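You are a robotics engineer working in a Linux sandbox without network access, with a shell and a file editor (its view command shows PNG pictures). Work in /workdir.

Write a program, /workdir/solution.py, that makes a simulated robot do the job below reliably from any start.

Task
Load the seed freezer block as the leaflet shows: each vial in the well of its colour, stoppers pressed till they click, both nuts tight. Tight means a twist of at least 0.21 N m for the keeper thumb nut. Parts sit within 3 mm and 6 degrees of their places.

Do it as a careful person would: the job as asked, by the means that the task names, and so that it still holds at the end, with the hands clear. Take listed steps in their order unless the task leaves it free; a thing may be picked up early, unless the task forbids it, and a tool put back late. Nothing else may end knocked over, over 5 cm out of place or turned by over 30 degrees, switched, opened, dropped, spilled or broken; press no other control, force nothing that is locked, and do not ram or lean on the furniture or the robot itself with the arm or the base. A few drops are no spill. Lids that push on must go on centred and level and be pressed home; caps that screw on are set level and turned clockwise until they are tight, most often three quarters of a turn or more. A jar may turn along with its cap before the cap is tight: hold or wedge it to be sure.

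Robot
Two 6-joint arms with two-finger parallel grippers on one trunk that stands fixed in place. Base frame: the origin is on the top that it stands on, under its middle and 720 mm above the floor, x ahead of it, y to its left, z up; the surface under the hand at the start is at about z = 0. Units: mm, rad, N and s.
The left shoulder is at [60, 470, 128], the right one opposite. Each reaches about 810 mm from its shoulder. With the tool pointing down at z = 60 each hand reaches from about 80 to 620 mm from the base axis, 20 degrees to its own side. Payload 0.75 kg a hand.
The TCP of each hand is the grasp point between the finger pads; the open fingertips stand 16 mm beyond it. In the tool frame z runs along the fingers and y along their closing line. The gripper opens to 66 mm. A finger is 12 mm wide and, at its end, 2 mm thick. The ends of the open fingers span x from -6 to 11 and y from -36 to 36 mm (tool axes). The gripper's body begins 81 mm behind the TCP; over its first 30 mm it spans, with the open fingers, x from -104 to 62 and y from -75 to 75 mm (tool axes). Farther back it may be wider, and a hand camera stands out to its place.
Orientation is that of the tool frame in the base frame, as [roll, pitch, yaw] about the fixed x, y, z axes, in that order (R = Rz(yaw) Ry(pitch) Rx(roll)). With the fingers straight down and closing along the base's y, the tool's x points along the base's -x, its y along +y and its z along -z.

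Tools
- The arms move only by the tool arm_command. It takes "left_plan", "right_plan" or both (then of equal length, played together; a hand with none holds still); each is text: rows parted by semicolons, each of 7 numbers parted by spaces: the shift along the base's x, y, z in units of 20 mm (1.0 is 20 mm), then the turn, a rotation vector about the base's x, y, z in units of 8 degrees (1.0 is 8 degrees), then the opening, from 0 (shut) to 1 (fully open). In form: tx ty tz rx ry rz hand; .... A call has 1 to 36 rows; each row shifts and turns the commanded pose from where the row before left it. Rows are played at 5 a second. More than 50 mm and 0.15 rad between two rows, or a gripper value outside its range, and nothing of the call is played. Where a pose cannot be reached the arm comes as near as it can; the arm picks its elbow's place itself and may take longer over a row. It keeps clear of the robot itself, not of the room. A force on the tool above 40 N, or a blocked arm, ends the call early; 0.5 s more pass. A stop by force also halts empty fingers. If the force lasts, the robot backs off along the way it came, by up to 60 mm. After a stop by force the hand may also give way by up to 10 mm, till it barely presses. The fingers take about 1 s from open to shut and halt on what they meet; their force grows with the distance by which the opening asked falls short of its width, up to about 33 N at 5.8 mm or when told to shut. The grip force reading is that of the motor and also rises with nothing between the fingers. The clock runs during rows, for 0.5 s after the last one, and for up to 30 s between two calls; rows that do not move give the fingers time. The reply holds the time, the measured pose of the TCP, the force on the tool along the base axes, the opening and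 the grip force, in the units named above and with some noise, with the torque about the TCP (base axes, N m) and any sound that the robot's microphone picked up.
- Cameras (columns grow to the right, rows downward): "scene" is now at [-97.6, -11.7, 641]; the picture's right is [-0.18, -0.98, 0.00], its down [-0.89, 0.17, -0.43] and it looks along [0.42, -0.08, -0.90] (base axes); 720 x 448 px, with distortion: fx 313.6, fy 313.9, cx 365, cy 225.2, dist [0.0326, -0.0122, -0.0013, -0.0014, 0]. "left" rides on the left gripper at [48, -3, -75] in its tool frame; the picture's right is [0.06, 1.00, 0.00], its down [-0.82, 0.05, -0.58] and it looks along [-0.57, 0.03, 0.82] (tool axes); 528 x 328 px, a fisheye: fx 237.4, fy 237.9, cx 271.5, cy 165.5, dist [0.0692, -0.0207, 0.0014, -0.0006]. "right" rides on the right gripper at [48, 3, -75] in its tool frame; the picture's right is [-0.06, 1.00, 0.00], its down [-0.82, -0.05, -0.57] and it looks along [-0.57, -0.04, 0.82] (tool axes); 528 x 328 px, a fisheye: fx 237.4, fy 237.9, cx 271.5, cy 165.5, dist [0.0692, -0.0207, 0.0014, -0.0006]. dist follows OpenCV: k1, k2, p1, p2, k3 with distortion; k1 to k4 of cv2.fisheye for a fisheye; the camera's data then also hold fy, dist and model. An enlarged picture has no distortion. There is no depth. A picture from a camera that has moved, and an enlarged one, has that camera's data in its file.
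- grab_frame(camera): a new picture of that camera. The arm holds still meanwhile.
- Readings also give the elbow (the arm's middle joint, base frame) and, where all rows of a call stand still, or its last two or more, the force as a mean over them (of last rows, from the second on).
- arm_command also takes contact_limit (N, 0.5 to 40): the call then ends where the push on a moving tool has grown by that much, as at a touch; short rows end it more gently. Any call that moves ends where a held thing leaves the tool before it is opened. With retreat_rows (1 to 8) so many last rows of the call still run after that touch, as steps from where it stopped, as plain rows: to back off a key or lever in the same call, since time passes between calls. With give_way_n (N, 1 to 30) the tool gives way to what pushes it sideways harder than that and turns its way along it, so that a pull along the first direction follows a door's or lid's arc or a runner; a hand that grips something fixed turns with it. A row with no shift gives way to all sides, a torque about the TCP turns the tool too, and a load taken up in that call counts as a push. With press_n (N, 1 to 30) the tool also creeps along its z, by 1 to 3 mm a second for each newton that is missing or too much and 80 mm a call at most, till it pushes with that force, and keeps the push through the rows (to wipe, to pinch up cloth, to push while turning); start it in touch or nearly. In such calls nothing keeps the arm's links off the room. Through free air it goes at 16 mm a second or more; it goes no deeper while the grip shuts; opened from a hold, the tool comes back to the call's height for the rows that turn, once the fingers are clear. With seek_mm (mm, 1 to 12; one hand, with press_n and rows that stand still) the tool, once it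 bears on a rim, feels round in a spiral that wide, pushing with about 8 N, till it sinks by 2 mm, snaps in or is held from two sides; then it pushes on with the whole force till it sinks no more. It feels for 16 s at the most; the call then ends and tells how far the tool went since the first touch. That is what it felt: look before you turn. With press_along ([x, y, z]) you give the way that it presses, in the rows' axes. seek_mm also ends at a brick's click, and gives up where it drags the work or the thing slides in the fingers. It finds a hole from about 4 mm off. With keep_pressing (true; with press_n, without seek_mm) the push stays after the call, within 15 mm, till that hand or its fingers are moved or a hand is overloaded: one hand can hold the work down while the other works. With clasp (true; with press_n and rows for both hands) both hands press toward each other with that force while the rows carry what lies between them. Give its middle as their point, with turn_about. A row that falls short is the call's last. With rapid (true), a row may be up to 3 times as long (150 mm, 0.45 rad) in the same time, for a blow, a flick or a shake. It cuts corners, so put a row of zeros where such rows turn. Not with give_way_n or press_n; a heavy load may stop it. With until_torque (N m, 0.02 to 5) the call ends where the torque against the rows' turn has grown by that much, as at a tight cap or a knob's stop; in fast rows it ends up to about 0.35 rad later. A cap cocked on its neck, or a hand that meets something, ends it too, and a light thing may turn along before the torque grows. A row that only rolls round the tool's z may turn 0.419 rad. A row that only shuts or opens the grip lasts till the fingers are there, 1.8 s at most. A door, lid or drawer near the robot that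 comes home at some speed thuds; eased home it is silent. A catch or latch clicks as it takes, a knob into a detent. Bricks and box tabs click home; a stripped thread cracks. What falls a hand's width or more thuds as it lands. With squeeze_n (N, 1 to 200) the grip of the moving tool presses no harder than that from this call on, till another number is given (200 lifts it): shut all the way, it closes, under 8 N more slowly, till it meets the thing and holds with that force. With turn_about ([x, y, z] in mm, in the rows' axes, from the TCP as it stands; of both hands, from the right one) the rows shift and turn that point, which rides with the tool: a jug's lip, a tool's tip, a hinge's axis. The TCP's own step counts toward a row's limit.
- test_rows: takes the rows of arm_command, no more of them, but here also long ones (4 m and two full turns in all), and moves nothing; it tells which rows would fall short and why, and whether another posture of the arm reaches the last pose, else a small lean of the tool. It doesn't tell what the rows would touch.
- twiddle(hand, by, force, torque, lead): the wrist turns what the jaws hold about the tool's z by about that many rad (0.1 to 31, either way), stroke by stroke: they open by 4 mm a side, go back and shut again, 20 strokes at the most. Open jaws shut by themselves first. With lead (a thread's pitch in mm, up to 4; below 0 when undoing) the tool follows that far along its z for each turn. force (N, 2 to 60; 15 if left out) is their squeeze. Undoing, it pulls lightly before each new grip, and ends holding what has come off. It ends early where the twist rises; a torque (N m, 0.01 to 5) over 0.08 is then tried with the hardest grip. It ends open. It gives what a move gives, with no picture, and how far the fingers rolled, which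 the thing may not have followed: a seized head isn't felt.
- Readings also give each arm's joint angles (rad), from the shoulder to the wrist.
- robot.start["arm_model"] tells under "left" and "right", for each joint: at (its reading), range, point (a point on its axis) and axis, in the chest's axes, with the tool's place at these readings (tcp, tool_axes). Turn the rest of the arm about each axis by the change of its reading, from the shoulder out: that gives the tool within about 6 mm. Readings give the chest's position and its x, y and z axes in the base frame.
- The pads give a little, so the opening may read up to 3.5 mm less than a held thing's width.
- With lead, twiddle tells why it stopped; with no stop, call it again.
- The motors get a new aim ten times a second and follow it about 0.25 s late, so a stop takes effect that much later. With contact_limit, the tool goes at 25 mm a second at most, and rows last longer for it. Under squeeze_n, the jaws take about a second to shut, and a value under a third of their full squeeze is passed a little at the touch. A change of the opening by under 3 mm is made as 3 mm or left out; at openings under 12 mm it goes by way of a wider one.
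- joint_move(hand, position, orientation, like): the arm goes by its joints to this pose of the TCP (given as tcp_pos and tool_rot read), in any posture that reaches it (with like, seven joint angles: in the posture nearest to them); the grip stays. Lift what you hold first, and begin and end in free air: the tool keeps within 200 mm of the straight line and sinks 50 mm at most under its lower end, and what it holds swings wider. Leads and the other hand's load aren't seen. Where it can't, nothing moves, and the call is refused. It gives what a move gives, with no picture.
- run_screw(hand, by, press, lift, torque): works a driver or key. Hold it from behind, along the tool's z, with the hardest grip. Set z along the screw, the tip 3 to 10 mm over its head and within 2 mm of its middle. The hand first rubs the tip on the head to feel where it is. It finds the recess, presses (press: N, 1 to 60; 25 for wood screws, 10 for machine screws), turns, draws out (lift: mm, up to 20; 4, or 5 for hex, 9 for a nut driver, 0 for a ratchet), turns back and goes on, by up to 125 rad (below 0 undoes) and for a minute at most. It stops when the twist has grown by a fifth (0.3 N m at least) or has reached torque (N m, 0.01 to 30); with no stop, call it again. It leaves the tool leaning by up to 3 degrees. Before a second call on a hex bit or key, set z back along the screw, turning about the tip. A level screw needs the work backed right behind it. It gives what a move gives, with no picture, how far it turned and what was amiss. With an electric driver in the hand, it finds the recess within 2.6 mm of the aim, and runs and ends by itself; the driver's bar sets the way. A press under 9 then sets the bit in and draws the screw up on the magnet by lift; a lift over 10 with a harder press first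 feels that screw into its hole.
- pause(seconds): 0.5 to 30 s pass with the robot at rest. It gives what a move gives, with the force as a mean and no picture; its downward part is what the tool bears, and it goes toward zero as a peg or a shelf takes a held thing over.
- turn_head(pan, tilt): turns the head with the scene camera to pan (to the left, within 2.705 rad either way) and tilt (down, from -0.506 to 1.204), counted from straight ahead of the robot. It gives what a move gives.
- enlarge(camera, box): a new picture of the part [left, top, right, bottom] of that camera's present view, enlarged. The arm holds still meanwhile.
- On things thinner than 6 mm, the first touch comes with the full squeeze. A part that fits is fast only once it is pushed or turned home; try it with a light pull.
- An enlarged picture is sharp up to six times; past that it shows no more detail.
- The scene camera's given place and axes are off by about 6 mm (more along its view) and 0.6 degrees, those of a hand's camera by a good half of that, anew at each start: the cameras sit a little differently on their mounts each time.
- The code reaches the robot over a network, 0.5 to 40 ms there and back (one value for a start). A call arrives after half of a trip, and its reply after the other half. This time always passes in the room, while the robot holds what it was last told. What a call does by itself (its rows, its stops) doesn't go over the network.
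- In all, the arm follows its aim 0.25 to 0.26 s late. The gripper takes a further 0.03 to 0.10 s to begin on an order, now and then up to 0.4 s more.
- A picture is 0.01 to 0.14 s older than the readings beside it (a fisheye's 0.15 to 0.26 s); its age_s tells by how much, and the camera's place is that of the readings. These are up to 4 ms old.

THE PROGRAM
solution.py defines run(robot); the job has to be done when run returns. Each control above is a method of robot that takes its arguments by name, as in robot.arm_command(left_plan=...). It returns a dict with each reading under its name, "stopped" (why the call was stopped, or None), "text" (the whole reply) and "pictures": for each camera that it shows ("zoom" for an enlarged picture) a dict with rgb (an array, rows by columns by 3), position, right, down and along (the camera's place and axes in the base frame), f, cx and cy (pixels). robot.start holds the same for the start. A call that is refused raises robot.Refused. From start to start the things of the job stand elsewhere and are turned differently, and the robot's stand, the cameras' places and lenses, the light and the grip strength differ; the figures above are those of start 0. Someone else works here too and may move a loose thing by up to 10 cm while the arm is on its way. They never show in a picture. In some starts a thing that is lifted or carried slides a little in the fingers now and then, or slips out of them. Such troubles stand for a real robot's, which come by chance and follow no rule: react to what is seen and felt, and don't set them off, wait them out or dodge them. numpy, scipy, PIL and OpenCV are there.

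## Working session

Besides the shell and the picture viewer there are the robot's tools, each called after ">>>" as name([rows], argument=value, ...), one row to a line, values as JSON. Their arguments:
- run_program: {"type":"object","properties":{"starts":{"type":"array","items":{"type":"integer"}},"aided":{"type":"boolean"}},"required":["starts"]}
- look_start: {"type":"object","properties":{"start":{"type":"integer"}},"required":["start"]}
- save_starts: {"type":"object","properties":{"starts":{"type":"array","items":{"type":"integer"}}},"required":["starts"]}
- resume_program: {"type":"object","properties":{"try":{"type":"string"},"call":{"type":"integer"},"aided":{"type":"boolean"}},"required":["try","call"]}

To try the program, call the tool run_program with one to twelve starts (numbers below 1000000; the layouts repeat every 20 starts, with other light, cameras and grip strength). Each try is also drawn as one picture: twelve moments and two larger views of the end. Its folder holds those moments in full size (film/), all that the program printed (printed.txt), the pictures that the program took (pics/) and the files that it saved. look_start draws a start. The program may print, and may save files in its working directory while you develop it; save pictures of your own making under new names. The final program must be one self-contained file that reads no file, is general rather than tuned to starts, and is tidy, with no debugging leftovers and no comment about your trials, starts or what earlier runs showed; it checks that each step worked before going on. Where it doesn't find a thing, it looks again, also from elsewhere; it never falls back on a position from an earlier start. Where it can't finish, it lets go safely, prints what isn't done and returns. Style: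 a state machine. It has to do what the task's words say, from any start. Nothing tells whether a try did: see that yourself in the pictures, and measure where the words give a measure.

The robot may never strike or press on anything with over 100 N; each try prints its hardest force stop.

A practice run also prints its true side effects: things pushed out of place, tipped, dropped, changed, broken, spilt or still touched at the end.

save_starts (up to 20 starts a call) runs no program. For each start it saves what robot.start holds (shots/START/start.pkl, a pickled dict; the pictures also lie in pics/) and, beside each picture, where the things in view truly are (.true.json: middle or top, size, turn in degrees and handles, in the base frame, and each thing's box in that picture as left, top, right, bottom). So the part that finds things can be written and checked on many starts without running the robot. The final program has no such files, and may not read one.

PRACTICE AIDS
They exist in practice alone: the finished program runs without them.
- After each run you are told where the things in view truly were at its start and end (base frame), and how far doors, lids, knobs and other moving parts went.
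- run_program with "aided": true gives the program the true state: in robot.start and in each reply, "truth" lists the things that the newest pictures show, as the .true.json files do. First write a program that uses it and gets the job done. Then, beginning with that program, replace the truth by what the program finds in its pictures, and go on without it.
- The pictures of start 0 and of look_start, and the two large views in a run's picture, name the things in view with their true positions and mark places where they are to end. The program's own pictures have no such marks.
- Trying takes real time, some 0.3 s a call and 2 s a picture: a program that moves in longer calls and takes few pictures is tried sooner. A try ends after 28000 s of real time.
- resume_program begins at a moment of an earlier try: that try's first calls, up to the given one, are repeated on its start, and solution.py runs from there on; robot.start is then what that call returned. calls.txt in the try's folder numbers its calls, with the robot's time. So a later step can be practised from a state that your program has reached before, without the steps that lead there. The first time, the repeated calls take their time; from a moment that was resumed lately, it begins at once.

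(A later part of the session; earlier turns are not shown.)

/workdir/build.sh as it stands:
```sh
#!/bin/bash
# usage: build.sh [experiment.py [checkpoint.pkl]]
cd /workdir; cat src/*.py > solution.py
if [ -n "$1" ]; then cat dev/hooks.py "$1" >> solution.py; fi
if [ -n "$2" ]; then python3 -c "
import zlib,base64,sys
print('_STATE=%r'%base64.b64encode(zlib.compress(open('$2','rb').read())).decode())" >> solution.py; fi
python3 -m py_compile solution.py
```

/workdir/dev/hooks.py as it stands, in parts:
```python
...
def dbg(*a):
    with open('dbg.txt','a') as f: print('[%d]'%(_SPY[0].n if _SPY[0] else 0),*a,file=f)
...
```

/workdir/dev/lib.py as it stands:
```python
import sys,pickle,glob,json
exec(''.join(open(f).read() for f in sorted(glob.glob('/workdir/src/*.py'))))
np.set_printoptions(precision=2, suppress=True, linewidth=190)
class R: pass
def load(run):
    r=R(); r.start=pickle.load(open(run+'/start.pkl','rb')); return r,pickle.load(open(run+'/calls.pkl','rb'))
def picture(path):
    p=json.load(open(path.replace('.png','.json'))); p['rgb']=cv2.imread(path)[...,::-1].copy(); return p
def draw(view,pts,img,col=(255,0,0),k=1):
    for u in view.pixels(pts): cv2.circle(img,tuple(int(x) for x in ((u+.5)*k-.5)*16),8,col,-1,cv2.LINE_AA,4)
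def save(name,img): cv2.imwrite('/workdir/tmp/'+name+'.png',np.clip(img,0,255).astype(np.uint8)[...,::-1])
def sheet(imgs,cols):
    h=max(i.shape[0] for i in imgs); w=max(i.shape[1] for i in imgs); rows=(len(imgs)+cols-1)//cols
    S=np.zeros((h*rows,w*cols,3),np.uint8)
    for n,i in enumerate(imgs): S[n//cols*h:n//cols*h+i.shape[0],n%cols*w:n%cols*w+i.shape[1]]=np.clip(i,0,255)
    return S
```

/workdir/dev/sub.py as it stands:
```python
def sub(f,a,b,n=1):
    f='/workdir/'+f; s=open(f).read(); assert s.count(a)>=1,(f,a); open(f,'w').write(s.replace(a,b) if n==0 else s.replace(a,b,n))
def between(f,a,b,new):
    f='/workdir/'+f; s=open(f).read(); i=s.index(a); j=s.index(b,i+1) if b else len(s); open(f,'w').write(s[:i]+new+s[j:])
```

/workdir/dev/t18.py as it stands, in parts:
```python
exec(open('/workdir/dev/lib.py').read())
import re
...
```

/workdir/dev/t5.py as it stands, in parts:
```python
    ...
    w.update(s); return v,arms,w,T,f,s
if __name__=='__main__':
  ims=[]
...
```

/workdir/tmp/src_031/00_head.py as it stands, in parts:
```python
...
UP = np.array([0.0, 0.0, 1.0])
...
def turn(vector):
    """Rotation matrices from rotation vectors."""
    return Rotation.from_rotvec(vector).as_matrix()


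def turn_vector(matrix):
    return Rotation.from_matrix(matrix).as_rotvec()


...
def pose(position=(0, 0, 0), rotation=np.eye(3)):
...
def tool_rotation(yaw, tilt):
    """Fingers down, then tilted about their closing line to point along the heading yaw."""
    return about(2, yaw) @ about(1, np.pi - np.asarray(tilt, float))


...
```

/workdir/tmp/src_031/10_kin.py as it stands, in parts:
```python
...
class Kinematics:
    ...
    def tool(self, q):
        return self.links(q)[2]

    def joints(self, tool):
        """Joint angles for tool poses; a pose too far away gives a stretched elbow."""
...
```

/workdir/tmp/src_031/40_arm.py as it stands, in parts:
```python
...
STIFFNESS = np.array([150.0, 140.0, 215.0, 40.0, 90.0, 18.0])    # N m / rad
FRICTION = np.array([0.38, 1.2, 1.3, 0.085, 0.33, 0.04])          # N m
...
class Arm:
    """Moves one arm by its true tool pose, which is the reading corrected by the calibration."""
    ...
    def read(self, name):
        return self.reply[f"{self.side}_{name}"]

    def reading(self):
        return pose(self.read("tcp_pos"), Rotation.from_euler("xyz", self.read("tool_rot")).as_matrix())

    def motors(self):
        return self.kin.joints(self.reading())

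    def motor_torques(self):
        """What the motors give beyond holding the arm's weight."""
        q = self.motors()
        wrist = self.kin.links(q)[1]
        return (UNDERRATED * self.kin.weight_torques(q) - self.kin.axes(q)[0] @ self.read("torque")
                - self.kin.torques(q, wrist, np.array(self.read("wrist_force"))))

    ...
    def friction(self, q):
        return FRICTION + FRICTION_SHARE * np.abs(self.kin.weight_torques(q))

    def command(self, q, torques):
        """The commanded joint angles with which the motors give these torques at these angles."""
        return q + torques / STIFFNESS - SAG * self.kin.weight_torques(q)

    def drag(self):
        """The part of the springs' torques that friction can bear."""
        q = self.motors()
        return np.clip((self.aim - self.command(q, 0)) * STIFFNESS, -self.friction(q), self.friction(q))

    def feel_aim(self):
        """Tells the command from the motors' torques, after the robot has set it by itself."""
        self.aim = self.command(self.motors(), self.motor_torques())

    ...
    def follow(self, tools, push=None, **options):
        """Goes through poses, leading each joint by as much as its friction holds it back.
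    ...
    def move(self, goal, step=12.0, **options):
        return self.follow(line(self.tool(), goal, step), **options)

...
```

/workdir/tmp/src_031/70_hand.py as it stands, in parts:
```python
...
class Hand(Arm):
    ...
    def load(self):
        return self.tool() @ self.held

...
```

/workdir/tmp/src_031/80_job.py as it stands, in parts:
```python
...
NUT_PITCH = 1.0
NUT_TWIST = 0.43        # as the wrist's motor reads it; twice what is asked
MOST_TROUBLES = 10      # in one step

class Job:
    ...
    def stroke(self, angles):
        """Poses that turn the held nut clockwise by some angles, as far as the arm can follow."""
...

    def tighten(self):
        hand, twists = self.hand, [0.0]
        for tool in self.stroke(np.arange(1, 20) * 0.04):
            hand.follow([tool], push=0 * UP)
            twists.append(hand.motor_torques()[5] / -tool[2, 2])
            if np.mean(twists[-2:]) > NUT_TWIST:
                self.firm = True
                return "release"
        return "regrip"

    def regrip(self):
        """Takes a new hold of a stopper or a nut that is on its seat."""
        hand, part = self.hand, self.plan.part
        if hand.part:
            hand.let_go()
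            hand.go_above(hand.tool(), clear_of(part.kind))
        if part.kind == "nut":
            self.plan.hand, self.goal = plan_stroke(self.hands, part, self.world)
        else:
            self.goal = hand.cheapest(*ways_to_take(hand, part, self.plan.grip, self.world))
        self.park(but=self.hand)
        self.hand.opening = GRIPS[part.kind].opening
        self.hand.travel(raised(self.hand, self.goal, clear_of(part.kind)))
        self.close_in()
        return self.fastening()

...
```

```bash
cd /workdir && grep -n -B9 -A12 'TROUBLE' runs/031_start3/dbg.txt | cut -c1-210 | head -90
```

```text
97-[152]   push -0.5 4 miss [ 0.15 -0.71  4.44] load [375.88 -93.2   27.02] F [1.0, -1.3, 4.2] tq -0.03 q6 0.15 
98-[153]   push -2.5 3 miss [ 0.15 -0.41  4.74] load [375.84 -92.79  25.32] F [-0.3, 0.3, 8.7] tq -0.01 q6 0.15 
99-[154]   push -1.5 6 miss [ 0.12 -0.51  7.67] load [376.21 -93.29  16.25] F [4.6, -6.5, 11.3] tq 0.01 q6 0.15 
100-[155]   push -3.5 3 miss [ 0.17 -0.72  5.93] load [375.81 -93.24  14.5 ] F [-10.7, 19.4, 4.2] tq -0.04 q6 0.15 
101-[156]   push -6.0 2 miss [-0.08 -0.31  2.6 ] load [375.65 -92.78  11.17] F [-3.9, 10.8, 8.9] tq 0.09 q6 0.15 
102-[156] == release the cartridge t=227 cpu 17 real 232
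103-[158] == check the cartridge t=231 cpu 17 real 235
104-[159]   find cartridge off [ 0.7  -0.36  1.82  0.  ] at [375.29 -92.8   11.82] 0.77 72 truth [376. -92.  47.] 2 
105-[159] == choose the red vial t=231 cpu 17 real 236
106:[160] TROUBLE the left arm has fallen short
107-[160] == recover the red vial t=233 cpu 18 real 238
108:[161] TROUBLE the left arm has fallen short
109-[161] == recover the red vial t=239 cpu 18 real 241
110-[172]   scan 14 -> 14  
111-[172] == choose the red vial t=240 cpu 21 real 252
112-[172]   plan right 2.3 tilt 0.42 [466.69   5.71  30.99] 
113-[172] == approach the red vial t=240 cpu 21 real 252
114-[174]   scan 14 -> 14  
115-[174] == grasp the red vial t=248 cpu 21 real 258
116-[176]   find red vial off [-0.41 -0.24 -1.51  0.  ] at [466.45   5.33  -1.61] 0.98 127 truth [467.   6.  31.] 0 
117-[178]   settled [ 0.03 -0.68 -0.83] q [ 0.8   0.97  0.82  0.18  0.96 -0.21]
118-[179]   find red vial off [0.02 0.58 0.45 0.  ] at [466.47   5.91  -1.16] 0.97 133 truth [467.   6.  31.] 0 
119-[182]   load vial chg [ 0.48  0.43  0.37  0.81 -0.13] grip pt [ 0.81 -0.23  4.52] lean 0.8 z 121.3 0.87 117 w 22.4
120-[182] == carry the red vial t=257 cpu 21 real 267
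--
317-[422] == release the blue vial's stopper t=550 cpu 34 real 592
318-[424] == check the blue vial's stopper t=553 cpu 34 real 594
319-[425]   find stopper off [ 0.6   0.05  0.88 -0.  ] at [328.32  -1.38  65.38] 0.93 163 truth [329.   1.  74.] 0 
320-[425] == choose the yellow vial's stopper t=553 cpu 34 real 595
321-[425]   plan right 0.9 tilt 0.00 [ 251.06 -134.74    9.54] 
322-[425] == approach the yellow vial's stopper t=553 cpu 34 real 595
323-[428]   scan 5 -> 5  
324-[428] == grasp the yellow vial's stopper t=558 cpu 34 real 599
325-[430]   find stopper off [-10.88   3.72   0.95  -0.  ] at [ 240.87 -130.71    0.89] 0.16 26 truth [ 196. -135.   10.] 0 NONE
326:[430] TROUBLE the stopper isn't where it was
327-[430] == recover the yellow vial's stopper t=560 cpu 34 real 601
328-[443]   scan 4 -> 5 stopper[ 189. -138.] NEW e3 
329-[443] == choose the yellow vial's stopper t=568 cpu 37 real 617
330-[443]   plan right 0.8 tilt 0.00 [ 189.13 -137.8     9.5 ] 
331-[443] == approach the yellow vial's stopper t=568 cpu 37 real 617
332-[445]   scan 5 -> 5  
333-[445] == grasp the yellow vial's stopper t=576 cpu 37 real 622
334-[447]   find stopper off [-0.01  0.6   0.42 -0.  ] at [ 190.13 -137.95    0.39] 0.92 160 truth [ 189. -135.   10.] 0 
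335-[450]   settled [ 0.57 -0.48 -0.85] q [1.16 0.41 1.82 0.08 0.93 0.06]
336-[451]   find stopper off [ 0.09 -0.17  0.87  0.  ] at [ 190.21 -138.12    1.26] 0.97 168 truth [ 189. -135.   10.] 0 
337-[454]   load stopper chg [ 1.15  0.12 -0.74  0.04 -0.32] grip pt [2.27 0.11 7.65] lean 0.5 z 123.4 0.81 141 w 23.0
338-[454] == carry the yellow vial's stopper t=585 cpu 38 real 631
```

```bash
cd /workdir && cat > dev/blockmove.py <<'EOF'
import pickle,sys,re,numpy as np
for run in sys.argv[1:]:
    L=pickle.load(open(run+'/calls.pkl','rb')); st={}
    for l in open(run+'/dbg.txt'):
        m=re.match(r'\[(\d+)\] == (.*) t=',l)
        if m: st[int(m.group(1))]=m.group(2)
    last=None; print(run)
    for n,name,k,r in L:
        for t in r.get('truth') or []:
            if 'block' in t['name']:
                p=np.r_[t['centre'][:2],t['yaw']]
                if last is not None and np.abs(p-last).max()>.4: print('  ',n,p,st[max(i for i in st if i<n)])
                if last is None or np.abs(p-last).max()>.4: last=p
EOF
python3 dev/blockmove.py runs/031_start*; grep -A8 'STOPPED' runs/031_start19/dbg.txt | cut -c1-170; grep -B5 -A8 TROUBLE runs/031_start19/dbg.txt | cut -c1-200
```

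```text
runs/031_start1
runs/031_start19
   688 [329. 130. -90.] turn_nut the second nut
   761 [328. 130. -91.] turn_nut the second nut
runs/031_start3
   580 [351. -22. -90.] turn_nut the first nut
[640] STOPPED arm_command stopped in row 25 (left hand): the torque grew by the amount asked; the commanded pose is now the measured one
[640]   push -1.0 41 miss [ 4.88 -3.97  0.46] load [329.1  242.36  89.69] F [1.5, -0.6, 1.4] tq -0.27 q6 0.38 
[640] == tighten the first nut t=943 cpu 44 real 1067
[641]   push 0.0 1 miss [ 0.1   0.05 -0.  ] load [329.05 242.3   89.67] F [-0.5, -0.1, -0.3] tq 0.28 q6 0.39 
[642]   push 0.0 1 miss [0.02 0.1  0.  ] load [328.99 242.37  89.67] F [6.5, -4.9, 4.1] tq 0.38 q6 0.43 
[643]   push 0.0 1 miss [ 0.03  0.14 -0.09] load [328.99 242.41  89.57] F [6.2, -3.9, 2.7] tq 0.36 q6 0.47 
[644]   push 0.0 1 miss [-0.04  0.08 -0.08] load [328.95 242.4   89.58] F [4.1, -2.4, 0.4] tq 0.29 q6 0.52 
[645]   push 0.0 1 miss [-0.22  0.11 -0.18] load [328.79 242.42  89.48] F [6.8, -3.6, 1.2] tq 0.20 q6 0.56 
[646]   push 0.0 1 miss [-0.3   0.14 -0.07] load [328.71 242.46  89.58] F [-3.4, 3.1, -5.9] tq 0.16 q6 0.60 
--
[761] STOPPED arm_command stopped in row 36 (left hand): the torque grew by the amount asked; the commanded pose is now the measured one
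[761]   push -1.0 41 miss [-0.99 -2.3   0.08] load [326.5   18.79  89.42] F [-0.3, 0.2, 0.1] tq -0.29 q6 1.87 
[761] == tighten the second nut t=1219 cpu 50 real 1454
[762]   push 0.0 1 miss [-0.07 -0.1   0.01] load [326.44  18.77  89.42] F [4.3, -9.1, 3.6] tq 0.30 q6 1.88 
[763]   push 0.0 1 miss [-0.05 -0.01  0.01] load [326.46  18.85  89.42] F [11.3, -21.3, 8.3] tq 0.36 q6 1.92 
[764]   push 0.0 1 miss [-0.03 -0.01  0.02] load [326.5   18.83  89.42] F [3.0, -4.1, -0.4] tq 0.36 q6 1.95 
[765]   push 0.0 1 miss [-0.02 -0.02  0.03] load [326.48  18.88  89.42] F [-11.7, 18.6, -1.6] tq 0.39 q6 1.99 
[766]   push 0.0 1 miss [-0.01 -0.03  0.03] load [326.53  18.88  89.42] F [9.6, -18.3, 10.3] tq 0.49 q6 2.03 
[766] == release the second nut t=1223 cpu 50 real 1466
[266]   plan left 0.8 tilt 0.00 [130.25 137.48   9.45] 
[266] == approach the purple vial's stopper t=363 cpu 23 real 374
[269]   scan 10 -> 10  
[269] == grasp the purple vial's stopper t=368 cpu 23 real 378
[271]   find stopper off [ -5.01 -12.55  -0.     0.  ] at [124.79 124.87  -0.01] 0.02 3 truth [149. 191.  10.] 0 NONE
[271] TROUBLE the stopper isn't where it was
[271] == recover the purple vial's stopper t=370 cpu 23 real 380
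[284]   scan 9 -> 10 stopper[148. 191.] NEW e1 
[284] == choose the purple vial's stopper t=378 cpu 26 real 394
[284]   plan left 0.8 tilt 0.00 [147.69 190.54   9.53] 
[284] == approach the purple vial's stopper t=378 cpu 26 real 394
[286]   scan 10 -> 10  
[286] == grasp the purple vial's stopper t=385 cpu 26 real 399
[288]   find stopper off [ 1.19  0.74 -0.11  0.  ] at [148.31 191.75  -0.15] 0.91 159 truth [149. 191.  10.] 0 
```

```bash
cd /workdir && sed -n '/^\[640\] STOPPED/,/== choose the second/p' runs/031_start19/dbg.txt | cut -c1-170; grep -A9 STOPPED runs/031_start3/dbg.txt runs/031_start1/dbg.txt -h | cut -c1-170| grep -v STOPPED; python3 - <<'EOF'
import pickle
L=pickle.load(open('runs/031_start3/calls.pkl','rb'))
for n,name,k,r in L:
    if n in (158,160,161): print(n,name,{a:(v if len(v)<700 else v[:700]) for a,v in k.items()}); print(r['text'][:900]); print()
EOF
```

```text
[640] STOPPED arm_command stopped in row 25 (left hand): the torque grew by the amount asked; the commanded pose is now the measured one
[640]   push -1.0 41 miss [ 4.88 -3.97  0.46] load [329.1  242.36  89.69] F [1.5, -0.6, 1.4] tq -0.27 q6 0.38 
[640] == tighten the first nut t=943 cpu 44 real 1067
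[641]   push 0.0 1 miss [ 0.1   0.05 -0.  ] load [329.05 242.3   89.67] F [-0.5, -0.1, -0.3] tq 0.28 q6 0.39 
[642]   push 0.0 1 miss [0.02 0.1  0.  ] load [328.99 242.37  89.67] F [6.5, -4.9, 4.1] tq 0.38 q6 0.43 
[643]   push 0.0 1 miss [ 0.03  0.14 -0.09] load [328.99 242.41  89.57] F [6.2, -3.9, 2.7] tq 0.36 q6 0.47 
[644]   push 0.0 1 miss [-0.04  0.08 -0.08] load [328.95 242.4   89.58] F [4.1, -2.4, 0.4] tq 0.29 q6 0.52 
[645]   push 0.0 1 miss [-0.22  0.11 -0.18] load [328.79 242.42  89.48] F [6.8, -3.6, 1.2] tq 0.20 q6 0.56 
[646]   push 0.0 1 miss [-0.3   0.14 -0.07] load [328.71 242.46  89.58] F [-3.4, 3.1, -5.9] tq 0.16 q6 0.60 
[647]   push 0.0 1 miss [-0.18 -0.03  0.03] load [328.84 242.29  89.68] F [-2.9, 2.5, -3.1] tq 0.09 q6 0.65 
[648]   push 0.0 1 miss [-0.25 -0.21  0.04] load [328.76 242.09  89.67] F [-2.9, 2.5, -3.1] tq 0.07 q6 0.69 
[649]   push 0.0 1 miss [-0.23 -0.3   0.04] load [328.75 241.99  89.66] F [5.0, -5.1, 1.7] tq 0.14 q6 0.73 
[650]   push 0.0 1 miss [-0.11 -0.39  0.15] load [328.84 241.88  89.76] F [9.8, -8.6, 3.1] tq 0.33 q6 0.76 
[651]   push 0.0 1 miss [-0.08 -0.39  0.15] load [328.88 241.89  89.76] F [7.2, -7.0, -2.6] tq 0.37 q6 0.79 
[652]   push 0.0 1 miss [-0.16 -0.39  0.16] load [328.78 241.89  89.76] F [10.6, -9.5, -0.8] tq 0.45 q6 0.83 
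[653]   push 0.0 1 miss [-0.13 -0.4   0.16] load [328.81 241.89  89.76] F [7.1, -5.8, -3.3] tq 0.46 q6 0.87 
[653] == release the first nut t=955 cpu 44 real 1099
[655] == check the first nut t=958 cpu 44 real 1102
[656]   find nut off [-0.42 -0.42  0.52  0.  ] at [328.85 242.11  90.02] 0.96 131  
[656] == choose the second nut t=958 cpu 45 real 1103
[656]   push -1.0 42 miss [ 5.14 -3.32  0.55] load [350.51  88.4   89.44] F [-1.1, 3.0, -1.4] tq -0.12 q6 -0.43 
[656] == tighten the first nut t=968 cpu 48 real 1110
[657]   push 0.0 1 miss [ 0.06  0.07 -0.08] load [350.5   88.32  89.34] F [7.4, -11.5, 8.9] tq 0.40 q6 -0.42 
[658]   push 0.0 1 miss [ 0.02  0.15 -0.07] load [350.44  88.43  89.35] F [-5.2, 7.1, -1.3] tq 0.46 q6 -0.38 
[659]   push 0.0 1 miss [ 0.08  0.13 -0.06] load [350.49  88.39  89.36] F [-4.8, 6.7, 1.1] tq 0.46 q6 -0.34 
[659] == release the first nut t=971 cpu 49 real 1119
[661] == check the first nut t=974 cpu 49 real 1122
[662]   find nut off [-0.3  -1.91  0.4  -0.  ] at [350.17  88.19  89.9 ] 0.96 130  
[662] == choose the second nut t=974 cpu 49 real 1123
--
[773]   push -1.0 41 miss [2.27 5.29 0.7 ] load [ 352.53 -134.93   89.82] F [0.5, 0.7, 0.2] tq -0.30 q6 -0.16 
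[773] == tighten the second nut t=1249 cpu 54 real 1496
[774]   push 0.0 1 miss [-0.08  0.06 -0.07] load [ 352.54 -134.9    89.74] F [-2.8, -3.5, 0.2] tq 0.33 q6 -0.15 
[775]   push 0.0 1 miss [-0.06  0.13 -0.03] load [ 352.6  -134.86   89.77] F [-11.6, -10.8, -0.3] tq 0.35 q6 -0.11 
[776]   push 0.0 1 miss [ 0.07  0.18 -0.03] load [ 352.7  -134.81   89.77] F [-9.0, -7.4, 0.1] tq 0.28 q6 -0.07 
[777]   push 0.0 1 miss [ 0.09  0.23 -0.03] load [ 352.7  -134.74   89.77] F [-5.0, -3.1, 2.0] tq 0.26 q6 -0.02 
[778]   push 0.0 1 miss [ 0.5   0.09 -0.32] load [ 353.11 -134.84   89.46] F [-6.1, -5.7, 0.1] tq 0.24 q6 0.02 
[779]   push 0.0 1 miss [ 0.53  0.17 -0.29] load [ 353.16 -134.78   89.49] F [-7.1, -7.5, 0.4] tq 0.17 q6 0.06 
[780]   push 0.0 1 miss [ 0.67  0.25 -0.27] load [ 353.29 -134.71   89.51] F [-10.7, -11.8, 0.7] tq 0.13 q6 0.11 
--
[605]   push -1.0 41 miss [ 5.04 -3.4   0.48] load [272.59 151.01  89.27] F [0.3, 0.1, -0.7] tq -0.28 q6 -0.42 
[605] == tighten the first nut t=901 cpu 41 real 1042
[606]   push 0.0 1 miss [ 0.05  0.01 -0.01] load [272.55 150.92  89.26] F [-3.6, 3.4, -2.4] tq 0.28 q6 -0.41 
[607]   push 0.0 1 miss [ 0.11 -0.01  0.11] load [272.64 150.9   89.37] F [-6.7, 9.4, -4.2] tq 0.43 q6 -0.38 
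[608]   push 0.0 1 miss [ 0.07 -0.03  0.13] load [272.65 150.9   89.37] F [-1.2, 1.4, 1.6] tq 0.46 q6 -0.34 
[608] == release the first nut t=904 cpu 41 real 1049
[610] == check the first nut t=907 cpu 41 real 1052
[611]   find nut off [ 0.09  1.04 -0.06  0.  ] at [272.8  151.16  89.44] 0.93 127  
[611] == choose the second nut t=907 cpu 41 real 1053
--
[718]   push -1.0 42 miss [ 1.27  1.54 -0.01] load [315.29 -67.97  88.67] F [-6.1, -9.4, -5.5] tq -0.23 q6 1.15 
[718] == tighten the second nut t=1175 cpu 47 real 1423
[719]   push 0.0 1 miss [ 0.01 -0.04 -0.09] load [315.29 -68.06  88.57] F [8.0, 10.7, 7.0] tq 0.34 q6 1.15 
[720]   push 0.0 1 miss [ 0.03  0.02 -0.08] load [315.34 -67.98  88.58] F [0.6, 0.3, 0.7] tq 0.30 q6 1.20 
[721]   push 0.0 1 miss [-0.05  0.08 -0.07] load [315.25 -67.91  88.58] F [2.3, 2.8, 5.1] tq 0.39 q6 1.23 
[722]   push 0.0 1 miss [-0.03  0.14 -0.07] load [315.26 -67.87  88.57] F [-1.1, -1.5, 5.3] tq 0.38 q6 1.27 
[723]   push 0.0 1 miss [-0.    0.1  -0.16] load [315.28 -67.9   88.47] F [-1.5, -0.9, 6.3] tq 0.46 q6 1.32 
[724]   push 0.0 1 miss [ 0.02  0.16 -0.16] load [315.3  -67.83  88.48] F [3.9, 5.8, 8.6] tq 0.46 q6 1.35 
[724] == release the second nut t=1180 cpu 47 real 1438
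158 arm_command {'left_plan': '0.11905 -0.15994 1.36880 -0.26247 -0.16280 0.01331 0.53939; 0.11905 -0.15994 1.36880 -0.26247 -0.16280 0.01331 0.53939; -0.00260 0.01138 0.59142 -0.04694 -0.02662 0.00404 0.53939; -0.00778 0.02251 0.44397 0.00010 -0.00012 0.00534 0.53939; -0.00956 0.02755 0.54246 0.00001 -0.00001 0.00678 0.53939; -0.01141 0.03265 0.64105 -0.00019 0.00021 0.00839 0.53939; 0.00000 0.00000 0.00000 0.00000 0.00000 0.00000 0.53939'}
t: 230.6
left_tcp_pos: [373.9, -98.4, 119.7]
left_tool_rot: [3.086, 0.576, 1.937]
left_wrist_force: [-0.1, 0.2, -7.9]
left_torque: [-0.33, -0.12, -0.01]
left_grip_width: 35.5
left_grip_force: 0.0
left_joint angles: [1.059, 0.714, 0.0, 0.953, 0.031, 0.897, -0.141]
left_elbow: [178.0, 258.9, 316.1]
right_tcp_pos: [281.8, -461.1, 232.0]
right_tool_rot: [3.051, -0.019, 3.065]
right_wrist_force: [0.4, 0.4, 0.4]
right_torque: [0.0, -0.01, 0.01]
right_grip_width: 65.9
right_grip_force: 0.1
right_joint angles: [-0.042, -0.445, 0.0, 1.993, 0.091, 1.609, 0.038]
right_elbow: [-15.0, -467.0, 424.0]
left joints allow a turn about the tool's z of: [2.793, -3.142]
chest position: [0.0, -0.0, 128.2]
chest axes: [[1.0, 0.0, 0.0], [0.0, 1.0, 0.0], [0.0, 0.0, 1.0]]
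head pan, tilt: [-0.002, 1.002]

160 arm_command {'left_plan': '0.00165 0.01253 0.64604 -0.08150 -0.05148 0.00235 0.53939; -0.01075 0.02515 0.77514 -0.09462 -0.05311 0.00369 0.53939; -0.01402 0.03252 0.67347 -0.06114 -0.03412 0.00477 0.53939; -0.00724 0.02198 0.42961 -0.00028 0.00031 0.00594 0.53939; 0.00000 0.00000 0.00000 0.00000 0.00000 0.00000 0.53939'}
t: 232.6
left_tcp_pos: [374.1, -98.8, 171.0]
left_tool_rot: [3.082, 0.618, 1.941]
left_wrist_force: [0.4, -0.5, -7.6]
left_torque: [-0.32, -0.1, -0.02]
left_grip_width: 35.5
left_grip_force: 0.0
left_joint angles: [1.059, 0.674, 0.0, 0.869, 0.028, 0.977, -0.133]
left_elbow: [174.8, 266.1, 325.0]
right_tcp_pos: [281.8, -461.1, 232.0]
right_tool_rot: [3.051, -0.019, 3.065]
right_wrist_force: [0.5, 0.0, 0.2]
right_torque: [0.02, -0.02, 0.03]
right_grip_width: 65.9
right_grip_force: 0.1
right_joint angles: [-0.042, -0.445, 0.0, 1.993, 0.091, 1.609, 0.038]
right_elbow: [-15.0, -467.0, 424.0]
left joints allow a turn about the tool's z of: [2.793, -3.142]
chest position: [0.0, -0.0, 128.2]
chest axes: [[1.0, 0.0, 0.0], [0.0, 1.0, 0.0], [0.0, 0.0, 1.0]]
head pan, tilt: [-0.002, 1.002]

161 arm_command {'left_plan': '0.10367 0.23068 1.06252 -0.22089 -0.11285 0.06678 0.53939; 0.21885 0.37611 -0.00718 0.04192 0.02526 0.09580 0.53939; 0.34665 0.62395 -0.01076 0.07212 0.03627 0.14871 0.53939; 0.44837 0.86649 -0.01264 0.09817 0.05256 0.20557 0.53939; 0.51576 1.09993 -0.01233 0.12146 0.07031 0.25970 0.53939; 0.50580 1.36754 -0.05019 0.18392 0.12026 0.30974 0.53939; 0.52340 1.51701 -0.00224 0.15721 0.10996 0.35674 0.53939; 0.46253 1.68769 0.00637 0.16837 0.13144 0.39797 0.53939; 0.36101 1.82347 0.01761 0.17455 0.15322 0.43352 0.53939; 0.22524 1.91794 0.03116 0.17560 0.17449 0.46284 0.53939; 0.06437 1.96628 0.04650 0.17160 0.19433 0.48548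 0.53939; -0.11042 1.96610 0.06298 0.16288 0.21178 0.50108 0.53939; -0.2869'}
t: 238.6
left_tcp_pos: [291.8, 471.1, 253.8]
left_tool_rot: [3.107, 0.059, 3.131]
left_wrist_force: [10.2, -1.3, 3.0]
left_torque: [-0.05, -0.41, -0.02]
left_grip_width: 35.5
left_grip_force: 0.0
left_joint angles: [0.026, -0.456, 0.0, 1.929, -0.035, 1.611, 0.012]
left_elbow: [-18.0, 471.9, 424.0]
right_tcp_pos: [281.8, -461.1, 232.0]
right_tool_rot: [3.051, -0.019, 3.065]
right_wrist_force: [-0.7, 0.0, 0.5]
right_torque: [-0.02, -0.01, 0.0]
right_grip_width: 65.9
right_grip_force: 0.0
right_joint angles: [-0.042, -0.445, 0.0, 1.993, 0.091, 1.609, 0.038]
right_elbow: [-15.0, -467.0, 424.0]
left joints allow a turn about the tool's z of: [2.967, -2.967]
chest position: [0.0, -0.0, 128.2]
chest axes: [[1.0, 0.0, 0.0], [0.0, 1.0, 0.0], [0.0, 0.0, 1.0]]
head pan, tilt: [-0.002, 1.002]
```

```bash
cd /workdir && cat > dev/t19.py <<'EOF'
exec(open('/workdir/dev/lib.py').read())
def replay(run,side):
    r,L=load(run); a=Arm(r,side); C=a.kin.tool(a.aim); out=[]
    for n,name,k,rep in L:
        p=k.get(side+'_plan')
        if not p: continue
        rows=np.array([[float(x) for x in row.split()] for row in p.split(';')])
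        for row in rows: C=pose(C[:3,3]+20*row[:3],turn(np.radians(8*row[3:6]))@C[:3,:3])
        a.reply=rep
        if rep['stopped']: C=a.reading()
        q=a.motors(); qc=a.kin.joints(C)
        out.append((n,q,qc,a.motor_torques(),(qc-a.command(q,0))*STIFFNESS,a.friction(q),a.reading(),C,rep,rows))
    return a,out
if __name__=='__main__':
    a,o=replay(sys.argv[1],sys.argv[2])
    for n,q,qc,mt,sp,fr,T,C,rep,rows in o:
        if int(sys.argv[3])<=n<=int(sys.argv[4]): print(n,'z %.1f cmd %.1f'%(T[2,3],C[2,3]),'read',mt[:5],'spring',sp[:5],'fr',fr[1:3],'w',rep[a.side+'_grip_width'])
EOF
python3 dev/t19.py runs/031_start3 left 135 161; sed -n '/== choose the cartridge/,/== release the cartridge/p' runs/031_start3/dbg.txt | cut -c1-170
```

```text
135 z 60.0 cmd 68.9 read [-0.06  0.5  -1.49 -0.06  0.01] spring [-0.42  1.58 -1.46 -0.23 -0.76] fr [2.19 1.3 ] w 35.8
136 z 61.9 cmd 79.6 read [-0.46 -2.22 -0.38  0.03 -0.4 ] spring [-0.34 -1.03 -1.67 -0.21 -0.3 ] fr [2.2 1.3] w 35.8
137 z 61.7 cmd 79.6 read [ 0.45 -2.12 -1.58 -0.06  0.38] spring [ 0.32 -1.15 -1.74 -0.19 -0.  ] fr [2.2 1.3] w 35.8
139 z 62.2 cmd 79.6 read [-0.4  -0.18  0.14  0.09  0.16] spring [ 0.28 -1.04 -1.6  -0.51 -0.11] fr [2.2 1.3] w 22.4
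140 z 181.0 cmd 203.9 read [ 0.36 -2.53 -1.79  0.07  0.37] spring [-0.05 -2.22 -2.49  0.44  0.43] fr [2.14 1.3 ] w 22.4
142 z 189.5 cmd 197.6 read [-0.14  2.92 -1.05 -0.05  0.37] spring [-0.22  3.98 -3.48 -0.17  0.44] fr [2.66 1.3 ] w 22.4
144 z 103.3 cmd 107.5 read [ 0.4   3.21  1.53 -0.09 -0.43] spring [ 0.17  5.52 -5.09 -0.11  0.76] fr [2.7 1.3] w 22.4
147 z 89.1 cmd 98.0 read [ 0.09  3.09 -1.08  0.1  -0.34] spring [ 0.4   4.77 -5.37  0.06  0.14] fr [2.72 1.3 ] w 22.4
148 z 89.9 cmd 123.3 read [ 0.09 -2.14 -0.94  0.11  0.01] spring [ 0.09 -0.82 -4.68  0.01  0.41] fr [2.72 1.3 ] w 22.4
149 z 90.0 cmd 124.1 read [-0.25 -2.93  0.93 -0.14  0.03] spring [-0.25 -1.59 -3.47 -0.11  1.  ] fr [2.72 1.3 ] w 22.4
150 z 90.0 cmd 125.9 read [-0.32 -3.19 -1.67 -0.06  0.37] spring [-0.35 -2.15 -2.89 -0.04  0.61] fr [2.71 1.3 ] w 22.4
151 z 91.0 cmd 129.7 read [-0.07 -3.46 -1.06  0.08 -0.35] spring [-0.22 -2.47 -3.24 -0.01  0.04] fr [2.71 1.3 ] w 22.4
152 z 87.0 cmd 96.5 read [-0.13  2.72  1.13 -0.07 -0.18] spring [ 0.4   2.69 -0.2  -0.06 -0.37] fr [2.71 1.3 ] w 22.4
153 z 85.3 cmd 82.6 read [ 0.07  5.18  2.1  -0.03 -0.46] spring [ 0.14  4.81  1.19  0.11 -0.55] fr [2.71 1.3 ] w 22.4
154 z 76.3 cmd 74.4 read [-0.39  5.44  3.14  0.07 -0.61] spring [-0.16  5.44 -1.36 -0.14  0.3 ] fr [2.71 1.3 ] w 22.4
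155 z 74.5 cmd 70.9 read [-0.15  6.08  0.44 -0.1   0.31] spring [ 0.29  5.58 -0.66  0.05  0.12] fr [2.72 1.3 ] w 22.4
156 z 71.2 cmd 57.4 read [-1.06  7.44  2.44  0.19  0.42] spring [-0.28  7.09  0.76  0.05  0.71] fr [2.71 1.3 ] w 22.4
157 z 71.2 cmd 57.4 read [-0.31  0.53  0.08  0.08 -0.07] spring [-0.09  7.09  0.81 -0.2   0.67] fr [2.71 1.3 ] w 35.5
158 z 119.7 cmd 156.5 read [ 0.   -3.09 -2.02  0.06  0.35] spring [ -0.     4.3  -25.41   0.03  10.37] fr [2.68 1.3 ] w 35.5
160 z 171.0 cmd 207.0 read [-0.04 -3.08 -1.96  0.07  0.33] spring [  0.07   6.68 -31.88   0.03  11.86] fr [2.67 1.3 ] w 35.5
161 z 253.8 cmd 257.3 read [ 0.25 -2.05  1.01  0.04  0.41] spring [ 1.79  3.82 -4.59 -0.5   3.84] fr [1.57 1.3 ] w 35.5
[127] == choose the cartridge t=193 cpu 16 real 192
[127]   plan left 3.3 tilt 0.52 [399.96 141.22  36.82] 
[127] == approach the cartridge t=193 cpu 16 real 192
[130]   scan 15 -> 15  
[130] == grasp the cartridge t=198 cpu 16 real 197
[132]   find cartridge off [-0.01  0.14  0.39 -0.  ] at [400.8  141.09   0.54] 1.00 130 truth [401. 142.  36.] 0 
[137]   settled [ 0.21 -0.36 -0.2 ] q [-0.78  0.43  1.76  0.    0.41  0.04]
[138]   find cartridge off [ 0.37  0.03  0.37 -0.  ] at [401.17 141.12   0.92] 0.94 122 truth [401. 142.  36.] 0 
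[141]   load cartridge chg [-0.17 -0.15  0.36 -0.09 -1.09] grip pt [ 3.5  -0.07  4.91] lean 0.7 z 120.7 0.85 111 w 22.4
[141] == carry the cartridge t=209 cpu 17 real 209
[143]   load cartridge chg [ 0.02  0.04  0.06 -0.01 -0.12] grip pt [ 3.56 -0.02  4.81] lean 0.5 z 129.5 0.88 115 w 22.4
[143] == insert the cartridge t=212 cpu 17 real 213
[145]   block left 4 [ 0.01 -0.12 -0.1  -0.08  0.24 -0.  ] 0.95 236
[146]   load cartridge chg [ 0.01 -0.04 -0.05 -0.01  0.05] grip pt [ 3.52 -0.05  4.88] lean 0.1 z 43.3 0.89 116 w 22.4
[151]   settled [-0.77  0.85 -2.03] q [-1.06  0.97  0.71 -0.04  0.95  0.15]
[152]   push -0.5 4 miss [ 0.15 -0.71  4.44] load [375.88 -93.2   27.02] F [1.0, -1.3, 4.2] tq -0.03 q6 0.15 
[153]   push -2.5 3 miss [ 0.15 -0.41  4.74] load [375.84 -92.79  25.32] F [-0.3, 0.3, 8.7] tq -0.01 q6 0.15 
[154]   push -1.5 6 miss [ 0.12 -0.51  7.67] load [376.21 -93.29  16.25] F [4.6, -6.5, 11.3] tq 0.01 q6 0.15 
[155]   push -3.5 3 miss [ 0.17 -0.72  5.93] load [375.81 -93.24  14.5 ] F [-10.7, 19.4, 4.2] tq -0.04 q6 0.15 
[156]   push -6.0 2 miss [-0.08 -0.31  2.6 ] load [375.65 -92.78  11.17] F [-3.9, 10.8, 8.9] tq 0.09 q6 0.15 
[156] == release the cartridge t=227 cpu 17 real 232
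```

```bash
cd /workdir && cat > dev/t20.py <<'EOF'
exec(open('/workdir/dev/t19.py').read().split("if __name__")[0])
a,o=replay(sys.argv[1],sys.argv[2]); last=np.zeros(6)
for n,q,qc,mt,sp,fr,T,C,rep,rows in o:
    E=a.kin.tool(a.command(q,mt)); d=np.r_[E[:3,3]-C[:3,3],np.degrees(turn_vector(E[:3,:3]@C[:3,:3].T))]
    if int(sys.argv[3])<=n<=int(sys.argv[4]): print(n,'felt-summed',d.round(1),'w',rep[a.side+'_grip_width'],len(rows),'sh %.1f'%mt[1],'el %.2f'%q[2],'z %.1f'%T[2,3])
EOF
python3 dev/t20.py runs/031_start3 left 60 240
```

```text
60 felt-summed [-0.8 -0.2  3.7 -0.2 -0.5 -0.2] w 22.7 10 sh -3.4 el 1.03 z 176.1
62 felt-summed [-1.6 -1.3  3.1 -0.3  0.  -0. ] w 22.7 6 sh 2.3 el 1.22 z 97.0
65 felt-summed [-2.  -0.7  2.  -0.  -0.1 -0.1] w 22.7 3 sh 2.5 el 1.24 z 82.2
66 felt-summed [ 1.6  0.7  2.6  0.  -0.   0.2] w 22.7 2 sh 2.4 el 1.24 z 80.8
67 felt-summed [-0.6 -0.4  1.9 -0.1  0.  -0.3] w 22.7 2 sh -2.8 el 1.24 z 81.5
68 felt-summed [-0.6  1.1 -0.6  0.2 -0.1 -0.7] w 22.7 2 sh -2.7 el 1.25 z 80.8
69 felt-summed [-0.3  0.7  2.4  0.  -0.1 -0.6] w 22.7 2 sh -2.4 el 1.25 z 80.9
70 felt-summed [-0.6  0.7  1.4  0.2 -0.1 -0.3] w 22.7 5 sh 2.6 el 1.26 z 74.7
71 felt-summed [-0.2  2.5 -3.6  0.4  0.1 -0.4] w 22.7 7 sh 4.0 el 1.28 z 59.8
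72 felt-summed [ 1.1 -1.1 11.3 -0.5 -1.  -0.6] w 35.5 2 sh 1.2 el 1.28 z 60.4
73 felt-summed [-1.  -1.   4.7 -0.3 -0.2 -0.4] w 35.5 6 sh -3.5 el 1.21 z 102.6
75 felt-summed [-1.6 -0.   1.4  0.3 -0.4 -0.3] w 35.5 6 sh -3.0 el 1.11 z 145.6
76 felt-summed [-0.7 -0.7  1.9  0.1 -0.  -0.6] w 65.6 19 sh -2.2 el 1.89 z 179.1
78 felt-summed [ 0.2  0.4  2.5 -0.1 -0.1 -0.3] w 35.5 6 sh 1.4 el 2.09 z 95.1
80 felt-summed [ 0.5  0.6  2.8 -0.2 -0.1 -0.1] w 35.5 6 sh 1.3 el 2.17 z 53.0
81 felt-summed [-0.7  0.9  0.8  0.2  0.1 -0.6] w 35.5 2 sh 1.8 el 2.17 z 51.1
82 felt-summed [ 0.   0.1  1.1  0.1 -0.1 -0.1] w 35.5 2 sh 0.6 el 2.17 z 51.2
83 felt-summed [-0.8  1.   1.6 -0.1  0.4  0.2] w 35.5 2 sh -0.3 el 2.17 z 52.6
85 felt-summed [-2.7  1.  -2.5  0.   1.  -0.1] w 22.4 2 sh 1.1 el 2.16 z 53.0
86 felt-summed [ 0.1 -1.5  3.6 -0.  -0.2 -0.2] w 22.4 10 sh -2.2 el 1.88 z 177.4
88 felt-summed [ 1.2  1.1  3.4 -0.1  0.1 -0.3] w 22.4 21 sh 2.5 el 0.55 z 180.0
90 felt-summed [ 1.6  0.3  3.9 -0.1  0.   0.1] w 22.4 6 sh 2.4 el 0.73 z 99.7
93 felt-summed [-0.2  0.6 -0.   0.1  0.1 -0.4] w 22.4 3 sh 2.7 el 0.79 z 82.0
94 felt-summed [-0.6 -0.4  2.3  0.1 -0.3 -0.5] w 22.4 2 sh 2.4 el 0.79 z 81.9
95 felt-summed [-0.3  0.6  0.3  0.3 -0.2 -0.1] w 22.4 2 sh 2.9 el 0.78 z 84.8
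96 felt-summed [ 1.3  1.7 -1.   0.5  0.1  0.2] w 22.4 2 sh 3.1 el 0.77 z 85.5
97 felt-summed [-0.   0.3  2.9  0.   0.1 -0.3] w 22.4 6 sh 2.7 el 0.79 z 74.5
98 felt-summed [ -2.3   4.  -11.7   1.3   0.9  -0.3] w 22.4 6 sh 6.0 el 0.83 z 61.3
99 felt-summed [ 3.4 -0.7 14.9 -1.3 -1.1 -0.1] w 35.5 2 sh 0.8 el 0.83 z 61.4
100 felt-summed [-0.7 -0.1  1.   0.1 -0.1 -0.4] w 35.5 6 sh -2.9 el 0.73 z 101.3
102 felt-summed [-0.1  1.9 -0.5  0.4  0.2 -0.3] w 35.5 6 sh 3.1 el 0.58 z 146.9
103 felt-summed [-1.1  0.8  0.9  0.1 -0.1  0. ] w 65.9 10 sh -3.0 el 1.05 z 173.0
105 felt-summed [-2.1  0.5  1.7 -0.   0.   0.2] w 35.8 6 sh 2.6 el 1.24 z 95.6
107 felt-summed [-0.7  0.7 -0.4  0.2  0.2  0.2] w 35.8 6 sh 3.1 el 1.29 z 50.9
109 felt-summed [-2.3 -0.3 -2.3  0.2  0.3 -0.3] w 22.4 2 sh 3.4 el 1.29 z 50.4
110 felt-summed [-0.5 -0.2  1.   0.2 -0.1 -0.6] w 22.4 10 sh -2.9 el 1.05 z 168.0
112 felt-summed [-2.1  1.2 -3.6  0.4  0.2 -0.4] w 22.4 10 sh 3.6 el 0.62 z 179.1
114 felt-summed [-0.   3.4 -0.6  0.4  0.3  0.1] w 22.4 6 sh 3.4 el 0.85 z 94.4
117 felt-summed [1.6 3.3 0.5 0.2 0.2 0.1] w 22.4 3 sh 3.1 el 0.87 z 83.6
118 felt-summed [-1.6  1.4  1.6  0.2 -0.  -0.4] w 22.4 2 sh -2.0 el 0.88 z 80.5
119 felt-summed [-2.5  0.2  3.7  0.1 -0.4 -0.6] w 22.4 2 sh -2.7 el 0.88 z 81.1
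120 felt-summed [ 0.7  1.2  2.9  0.1 -0.4 -0.2] w 22.4 2 sh -2.7 el 0.87 z 82.8
121 felt-summed [-1.1 -0.7  1.7  0.2 -0.3 -0.4] w 22.4 2 sh -2.5 el 0.87 z 83.3
122 felt-summed [ -3.8   1.6 -11.9   1.1   0.9  -0.4] w 22.4 5 sh 6.1 el 0.89 z 79.4
123 felt-summed [ 2.1  2.   1.7 -0.4 -0.1 -0. ] w 22.4 5 sh 3.1 el 0.91 z 68.7
124 felt-summed [-0.1  2.5 -4.5  0.2  0.3 -0.1] w 22.4 5 sh 4.4 el 0.93 z 60.0
125 felt-summed [ 0.8 -1.1 14.4 -1.4 -0.9 -0.3] w 35.5 2 sh 0.8 el 0.93 z 60.0
126 felt-summed [-0.6  0.3 -0.9  0.2 -0.4 -0.9] w 35.5 6 sh -2.8 el 0.86 z 100.4
128 felt-summed [-2.2 -0.3  3.6 -0.3 -0.7 -0.7] w 35.5 6 sh -3.6 el 0.75 z 144.1
129 felt-summed [-0.8 -0.4  1.   0.1 -0.2 -0.4] w 65.9 11 sh -2.7 el 1.52 z 189.9
131 felt-summed [-0.7  1.8  1.9 -0.2  0.2 -0. ] w 35.8 6 sh 2.1 el 1.70 z 108.1
133 felt-summed [-0.4  1.5  2.4  0.3 -0.2 -0.2] w 35.8 6 sh 2.2 el 1.76 z 62.2
134 felt-summed [ 0.8  2.4  2.9  0.1 -0.2  0.4] w 35.8 2 sh 2.1 el 1.76 z 60.6
135 felt-summed [ 0.4  1.7  2.8  0.2 -0.1 -0. ] w 35.8 2 sh 0.5 el 1.76 z 60.0
136 felt-summed [-0.9  1.   2.   0.1 -0.4 -0.3] w 35.8 2 sh -2.2 el 1.76 z 61.9
137 felt-summed [ 0.1  0.9  2.6 -0.1 -0.   0.3] w 35.8 2 sh -2.1 el 1.76 z 61.7
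139 felt-summed [-3.2  1.8 -6.2  1.2  0.2 -0.7] w 22.4 2 sh -0.2 el 1.76 z 62.2
140 felt-summed [-0.6  0.6 -0.2  0.1 -0.1 -0.8] w 22.4 10 sh -2.5 el 1.54 z 181.0
142 felt-summed [-0.1  2.   0.3  0.3 -0.2 -0.1] w 22.4 12 sh 2.9 el 0.56 z 189.5
144 felt-summed [-0.7  3.6 -0.3  0.1  0.   0.2] w 22.4 6 sh 3.2 el 0.72 z 103.3
147 felt-summed [-2.3  1.8  0.4  0.3 -0.3 -0.6] w 22.4 3 sh 3.1 el 0.71 z 89.1
148 felt-summed [-0.8  2.4 -0.4  0.5 -0.5 -0.8] w 22.4 2 sh -2.1 el 0.71 z 89.9
149 felt-summed [-1.   1.7 -0.9  0.  -0.  -0.1] w 22.4 2 sh -2.9 el 0.71 z 90.0
150 felt-summed [-0.2  0.5  2.8 -0.1 -0.3 -0.3] w 22.4 2 sh -3.2 el 0.71 z 90.0
151 felt-summed [ 0.4  1.5  1.   0.2 -0.5 -0.5] w 22.4 2 sh -3.5 el 0.71 z 91.0
152 felt-summed [-2.8  0.3 -2.8  0.5  0.1 -0.4] w 22.4 5 sh 2.7 el 0.73 z 87.0
153 felt-summed [-1.4  0.6 -3.5  0.4  0.3 -0.3] w 22.4 4 sh 5.2 el 0.73 z 85.3
154 felt-summed [-1.6  2.6 -7.3  0.7 -0.  -0.3] w 22.4 7 sh 5.4 el 0.77 z 76.3
155 felt-summed [-3.   0.3 -4.5  0.5  0.3 -0.4] w 22.4 4 sh 6.1 el 0.76 z 74.5
156 felt-summed [-3.2 -0.1 -4.4  0.6 -0.3 -0.9] w 22.4 3 sh 7.4 el 0.77 z 71.2
157 felt-summed [ 2.5 -4.  32.5 -2.6 -2.2 -0.5] w 35.5 2 sh 0.5 el 0.77 z 71.2
158 felt-summed [-0.1  1.3  2.1 -2.5 -2.1 -0.6] w 35.5 7 sh -3.1 el 0.76 z 119.7
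160 felt-summed [-1.   1.8  2.5 -2.7 -2.1 -0.4] w 35.5 5 sh -3.1 el 0.67 z 171.0
161 felt-summed [-2.1  0.4  2.1  0.7 -3.1 -0.7] w 35.5 27 sh -2.1 el 1.73 z 253.8
200 felt-summed [-0.9  1.2  1.3 -2.8 -1.6 -0.2] w 65.9 20 sh 2.3 el 1.53 z 182.5
202 felt-summed [ 0.1  1.5  0.7 -2.7 -1.7 -0.4] w 35.8 6 sh 2.6 el 1.69 z 94.5
204 felt-summed [-1.3  0.4  2.3 -2.7 -1.8 -0.9] w 35.8 6 sh 2.2 el 1.76 z 52.6
205 felt-summed [-1.8  1.4  2.2 -2.9 -1.7 -0.1] w 35.8 2 sh 2.2 el 1.77 z 50.5
207 felt-summed [-1.6  1.3  1.7 -2.4 -1.7 -0.6] w 22.4 2 sh 2.5 el 1.77 z 49.7
208 felt-summed [-0.8  1.4  4.4 -3.2 -1.6 -0.3] w 22.4 10 sh -2.9 el 1.52 z 172.2
210 felt-summed [-1.5  1.3  2.1 -2.1 -2.5 -0.6] w 22.4 9 sh 2.6 el 0.71 z 176.1
212 felt-summed [-0.8  3.6 -0.1 -2.2 -2.2 -0.4] w 22.4 6 sh 3.1 el 0.97 z 94.2
215 felt-summed [-0.8  2.7  1.2 -2.3 -2.4 -0.4] w 22.4 3 sh 2.7 el 0.99 z 79.3
216 felt-summed [-0.5  2.4  2.5 -2.5 -2.5 -0.2] w 22.4 2 sh -0.8 el 0.99 z 80.0
217 felt-summed [-0.7  1.   5.1 -2.6 -2.5 -0.4] w 22.4 2 sh -2.5 el 0.98 z 84.4
218 felt-summed [-0.   1.5  4.3 -2.6 -2.5 -0.5] w 22.4 2 sh -2.6 el 0.98 z 83.6
219 felt-summed [ 0.   2.5  2.2 -2.5 -2.3 -0.2] w 22.4 2 sh -2.8 el 0.99 z 80.9
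220 felt-summed [-1.1  1.5  2.3 -2.2 -2.2 -0.6] w 22.4 5 sh 2.7 el 1.00 z 71.8
221 felt-summed [ -2.9   5.7 -12.3  -0.7  -1.6  -0.4] w 22.4 6 sh 6.4 el 1.02 z 59.6
222 felt-summed [ 0.9 -0.6 15.  -3.5 -3.1 -0.4] w 35.5 2 sh 0.6 el 1.02 z 58.9
223 felt-summed [-0.8  2.3  2.8 -2.4 -2.6 -0.4] w 35.5 6 sh -3.2 el 0.95 z 97.5
225 felt-summed [-1.7  1.5  2.1 -2.3 -2.4 -0.3] w 35.5 6 sh -2.7 el 0.81 z 146.0
226 felt-summed [-1.1  1.2 -1.7 -1.7 -2.4 -0.3] w 65.9 8 sh 2.6 el 0.72 z 186.9
228 felt-summed [-1.   1.5  0.8 -1.9 -2.7 -0.3] w 35.8 6 sh 2.9 el 0.97 z 98.7
230 felt-summed [-1.   0.6 -0.2 -1.6 -2.5 -0.5] w 35.8 6 sh 3.3 el 1.03 z 54.5
231 felt-summed [ 0.7  2.3  2.5 -1.9 -2.9 -0.5] w 35.8 2 sh -1.4 el 1.05 z 47.1
232 felt-summed [-0.7  2.3  1.6 -1.7 -2.4 -0.4] w 35.8 2 sh -2.4 el 1.05 z 47.4
233 felt-summed [-0.1  0.9  5.  -2.4 -2.7 -0.1] w 35.8 2 sh -3.4 el 1.04 z 51.3
235 felt-summed [ -0.8   3.9 -10.   -0.8  -2.   -0.4] w 22.7 2 sh -0.1 el 1.04 z 52.0
236 felt-summed [-0.4  1.  -0.7 -1.7 -2.4 -0.1] w 22.7 10 sh 1.3 el 0.72 z 174.7
238 felt-summed [ 1.1  3.   1.  -2.3 -1.9 -0.1] w 22.7 9 sh 2.7 el 0.62 z 177.0
240 felt-summed [ 0.7  2.1  2.1 -2.5 -2.1 -0.3] w 22.7 6 sh 3.0 el 0.88 z 97.2
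```

```bash
cd /workdir && python3 - <<'EOF'
exec(open('dev/sub.py').read())
between('src/40_arm.py','    def drag(self):','    def feel_aim','''    def drag(self):
        """The part of the springs' torques that friction can bear; the motors' readings tell it roughly."""
        q, felt = self.motors(), self.motor_torques()
        springs = np.clip((self.aim - self.command(q, 0)) * STIFFNESS, felt - FRICTION, felt + FRICTION)
        return np.clip(springs, -self.friction(q), self.friction(q))

''')
between('src/80_job.py','    def tighten(self):','    def regrip','''    def tighten(self):
        """Turns on slowly till the twist is ample. A weak grip may slip sooner, but must have borne enough."""
        hand, twists = self.hand, [0.0]
        for tool in self.stroke(np.arange(1, 20) * 0.04):
            hand.follow([tool], push=0 * UP)
            twists.append(hand.motor_torques()[5] / -tool[2, 2])
            if min(twists[-2:]) > AMPLE_TWIST:
                break
        self.firm = np.minimum(twists[1:], twists[:-1]).max(initial=0) > ENOUGH_TWIST
        return "release" if self.firm else "regrip"

''')
sub('src/80_job.py','''NUT_TWIST = 0.43        # as the wrist's motor reads it; twice what is asked
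''','''ENOUGH_TWIST = 0.31     # N m as the wrist's motor reads it: what is asked, the joint's friction and a margin
AMPLE_TWIST = 0.38
''')
EOF
cat > dev/e14.py <<'EOF'
def run(robot):
    a=Arm(robot,'left'); b=[t for t in robot.start['truth'] if 'block' in t['name']][0]; c=np.array(b['centre'])
    R=tool_rotation(0,0); a.opening=0
    p=np.array([c[0],c[1]+150,120.]); a.move(pose(p,R)); a.move(pose(p*[1,1,0]+30*UP,R)); a.move(pose(p*[1,1,0]+30*UP+[0,-60,0],R),4); a.move(pose(p*[1,1,0]+30*UP,R)); a.move(pose(p+[0,150,100],R))
EOF
./build.sh dev/e14.py
```

```text
(no output)
```

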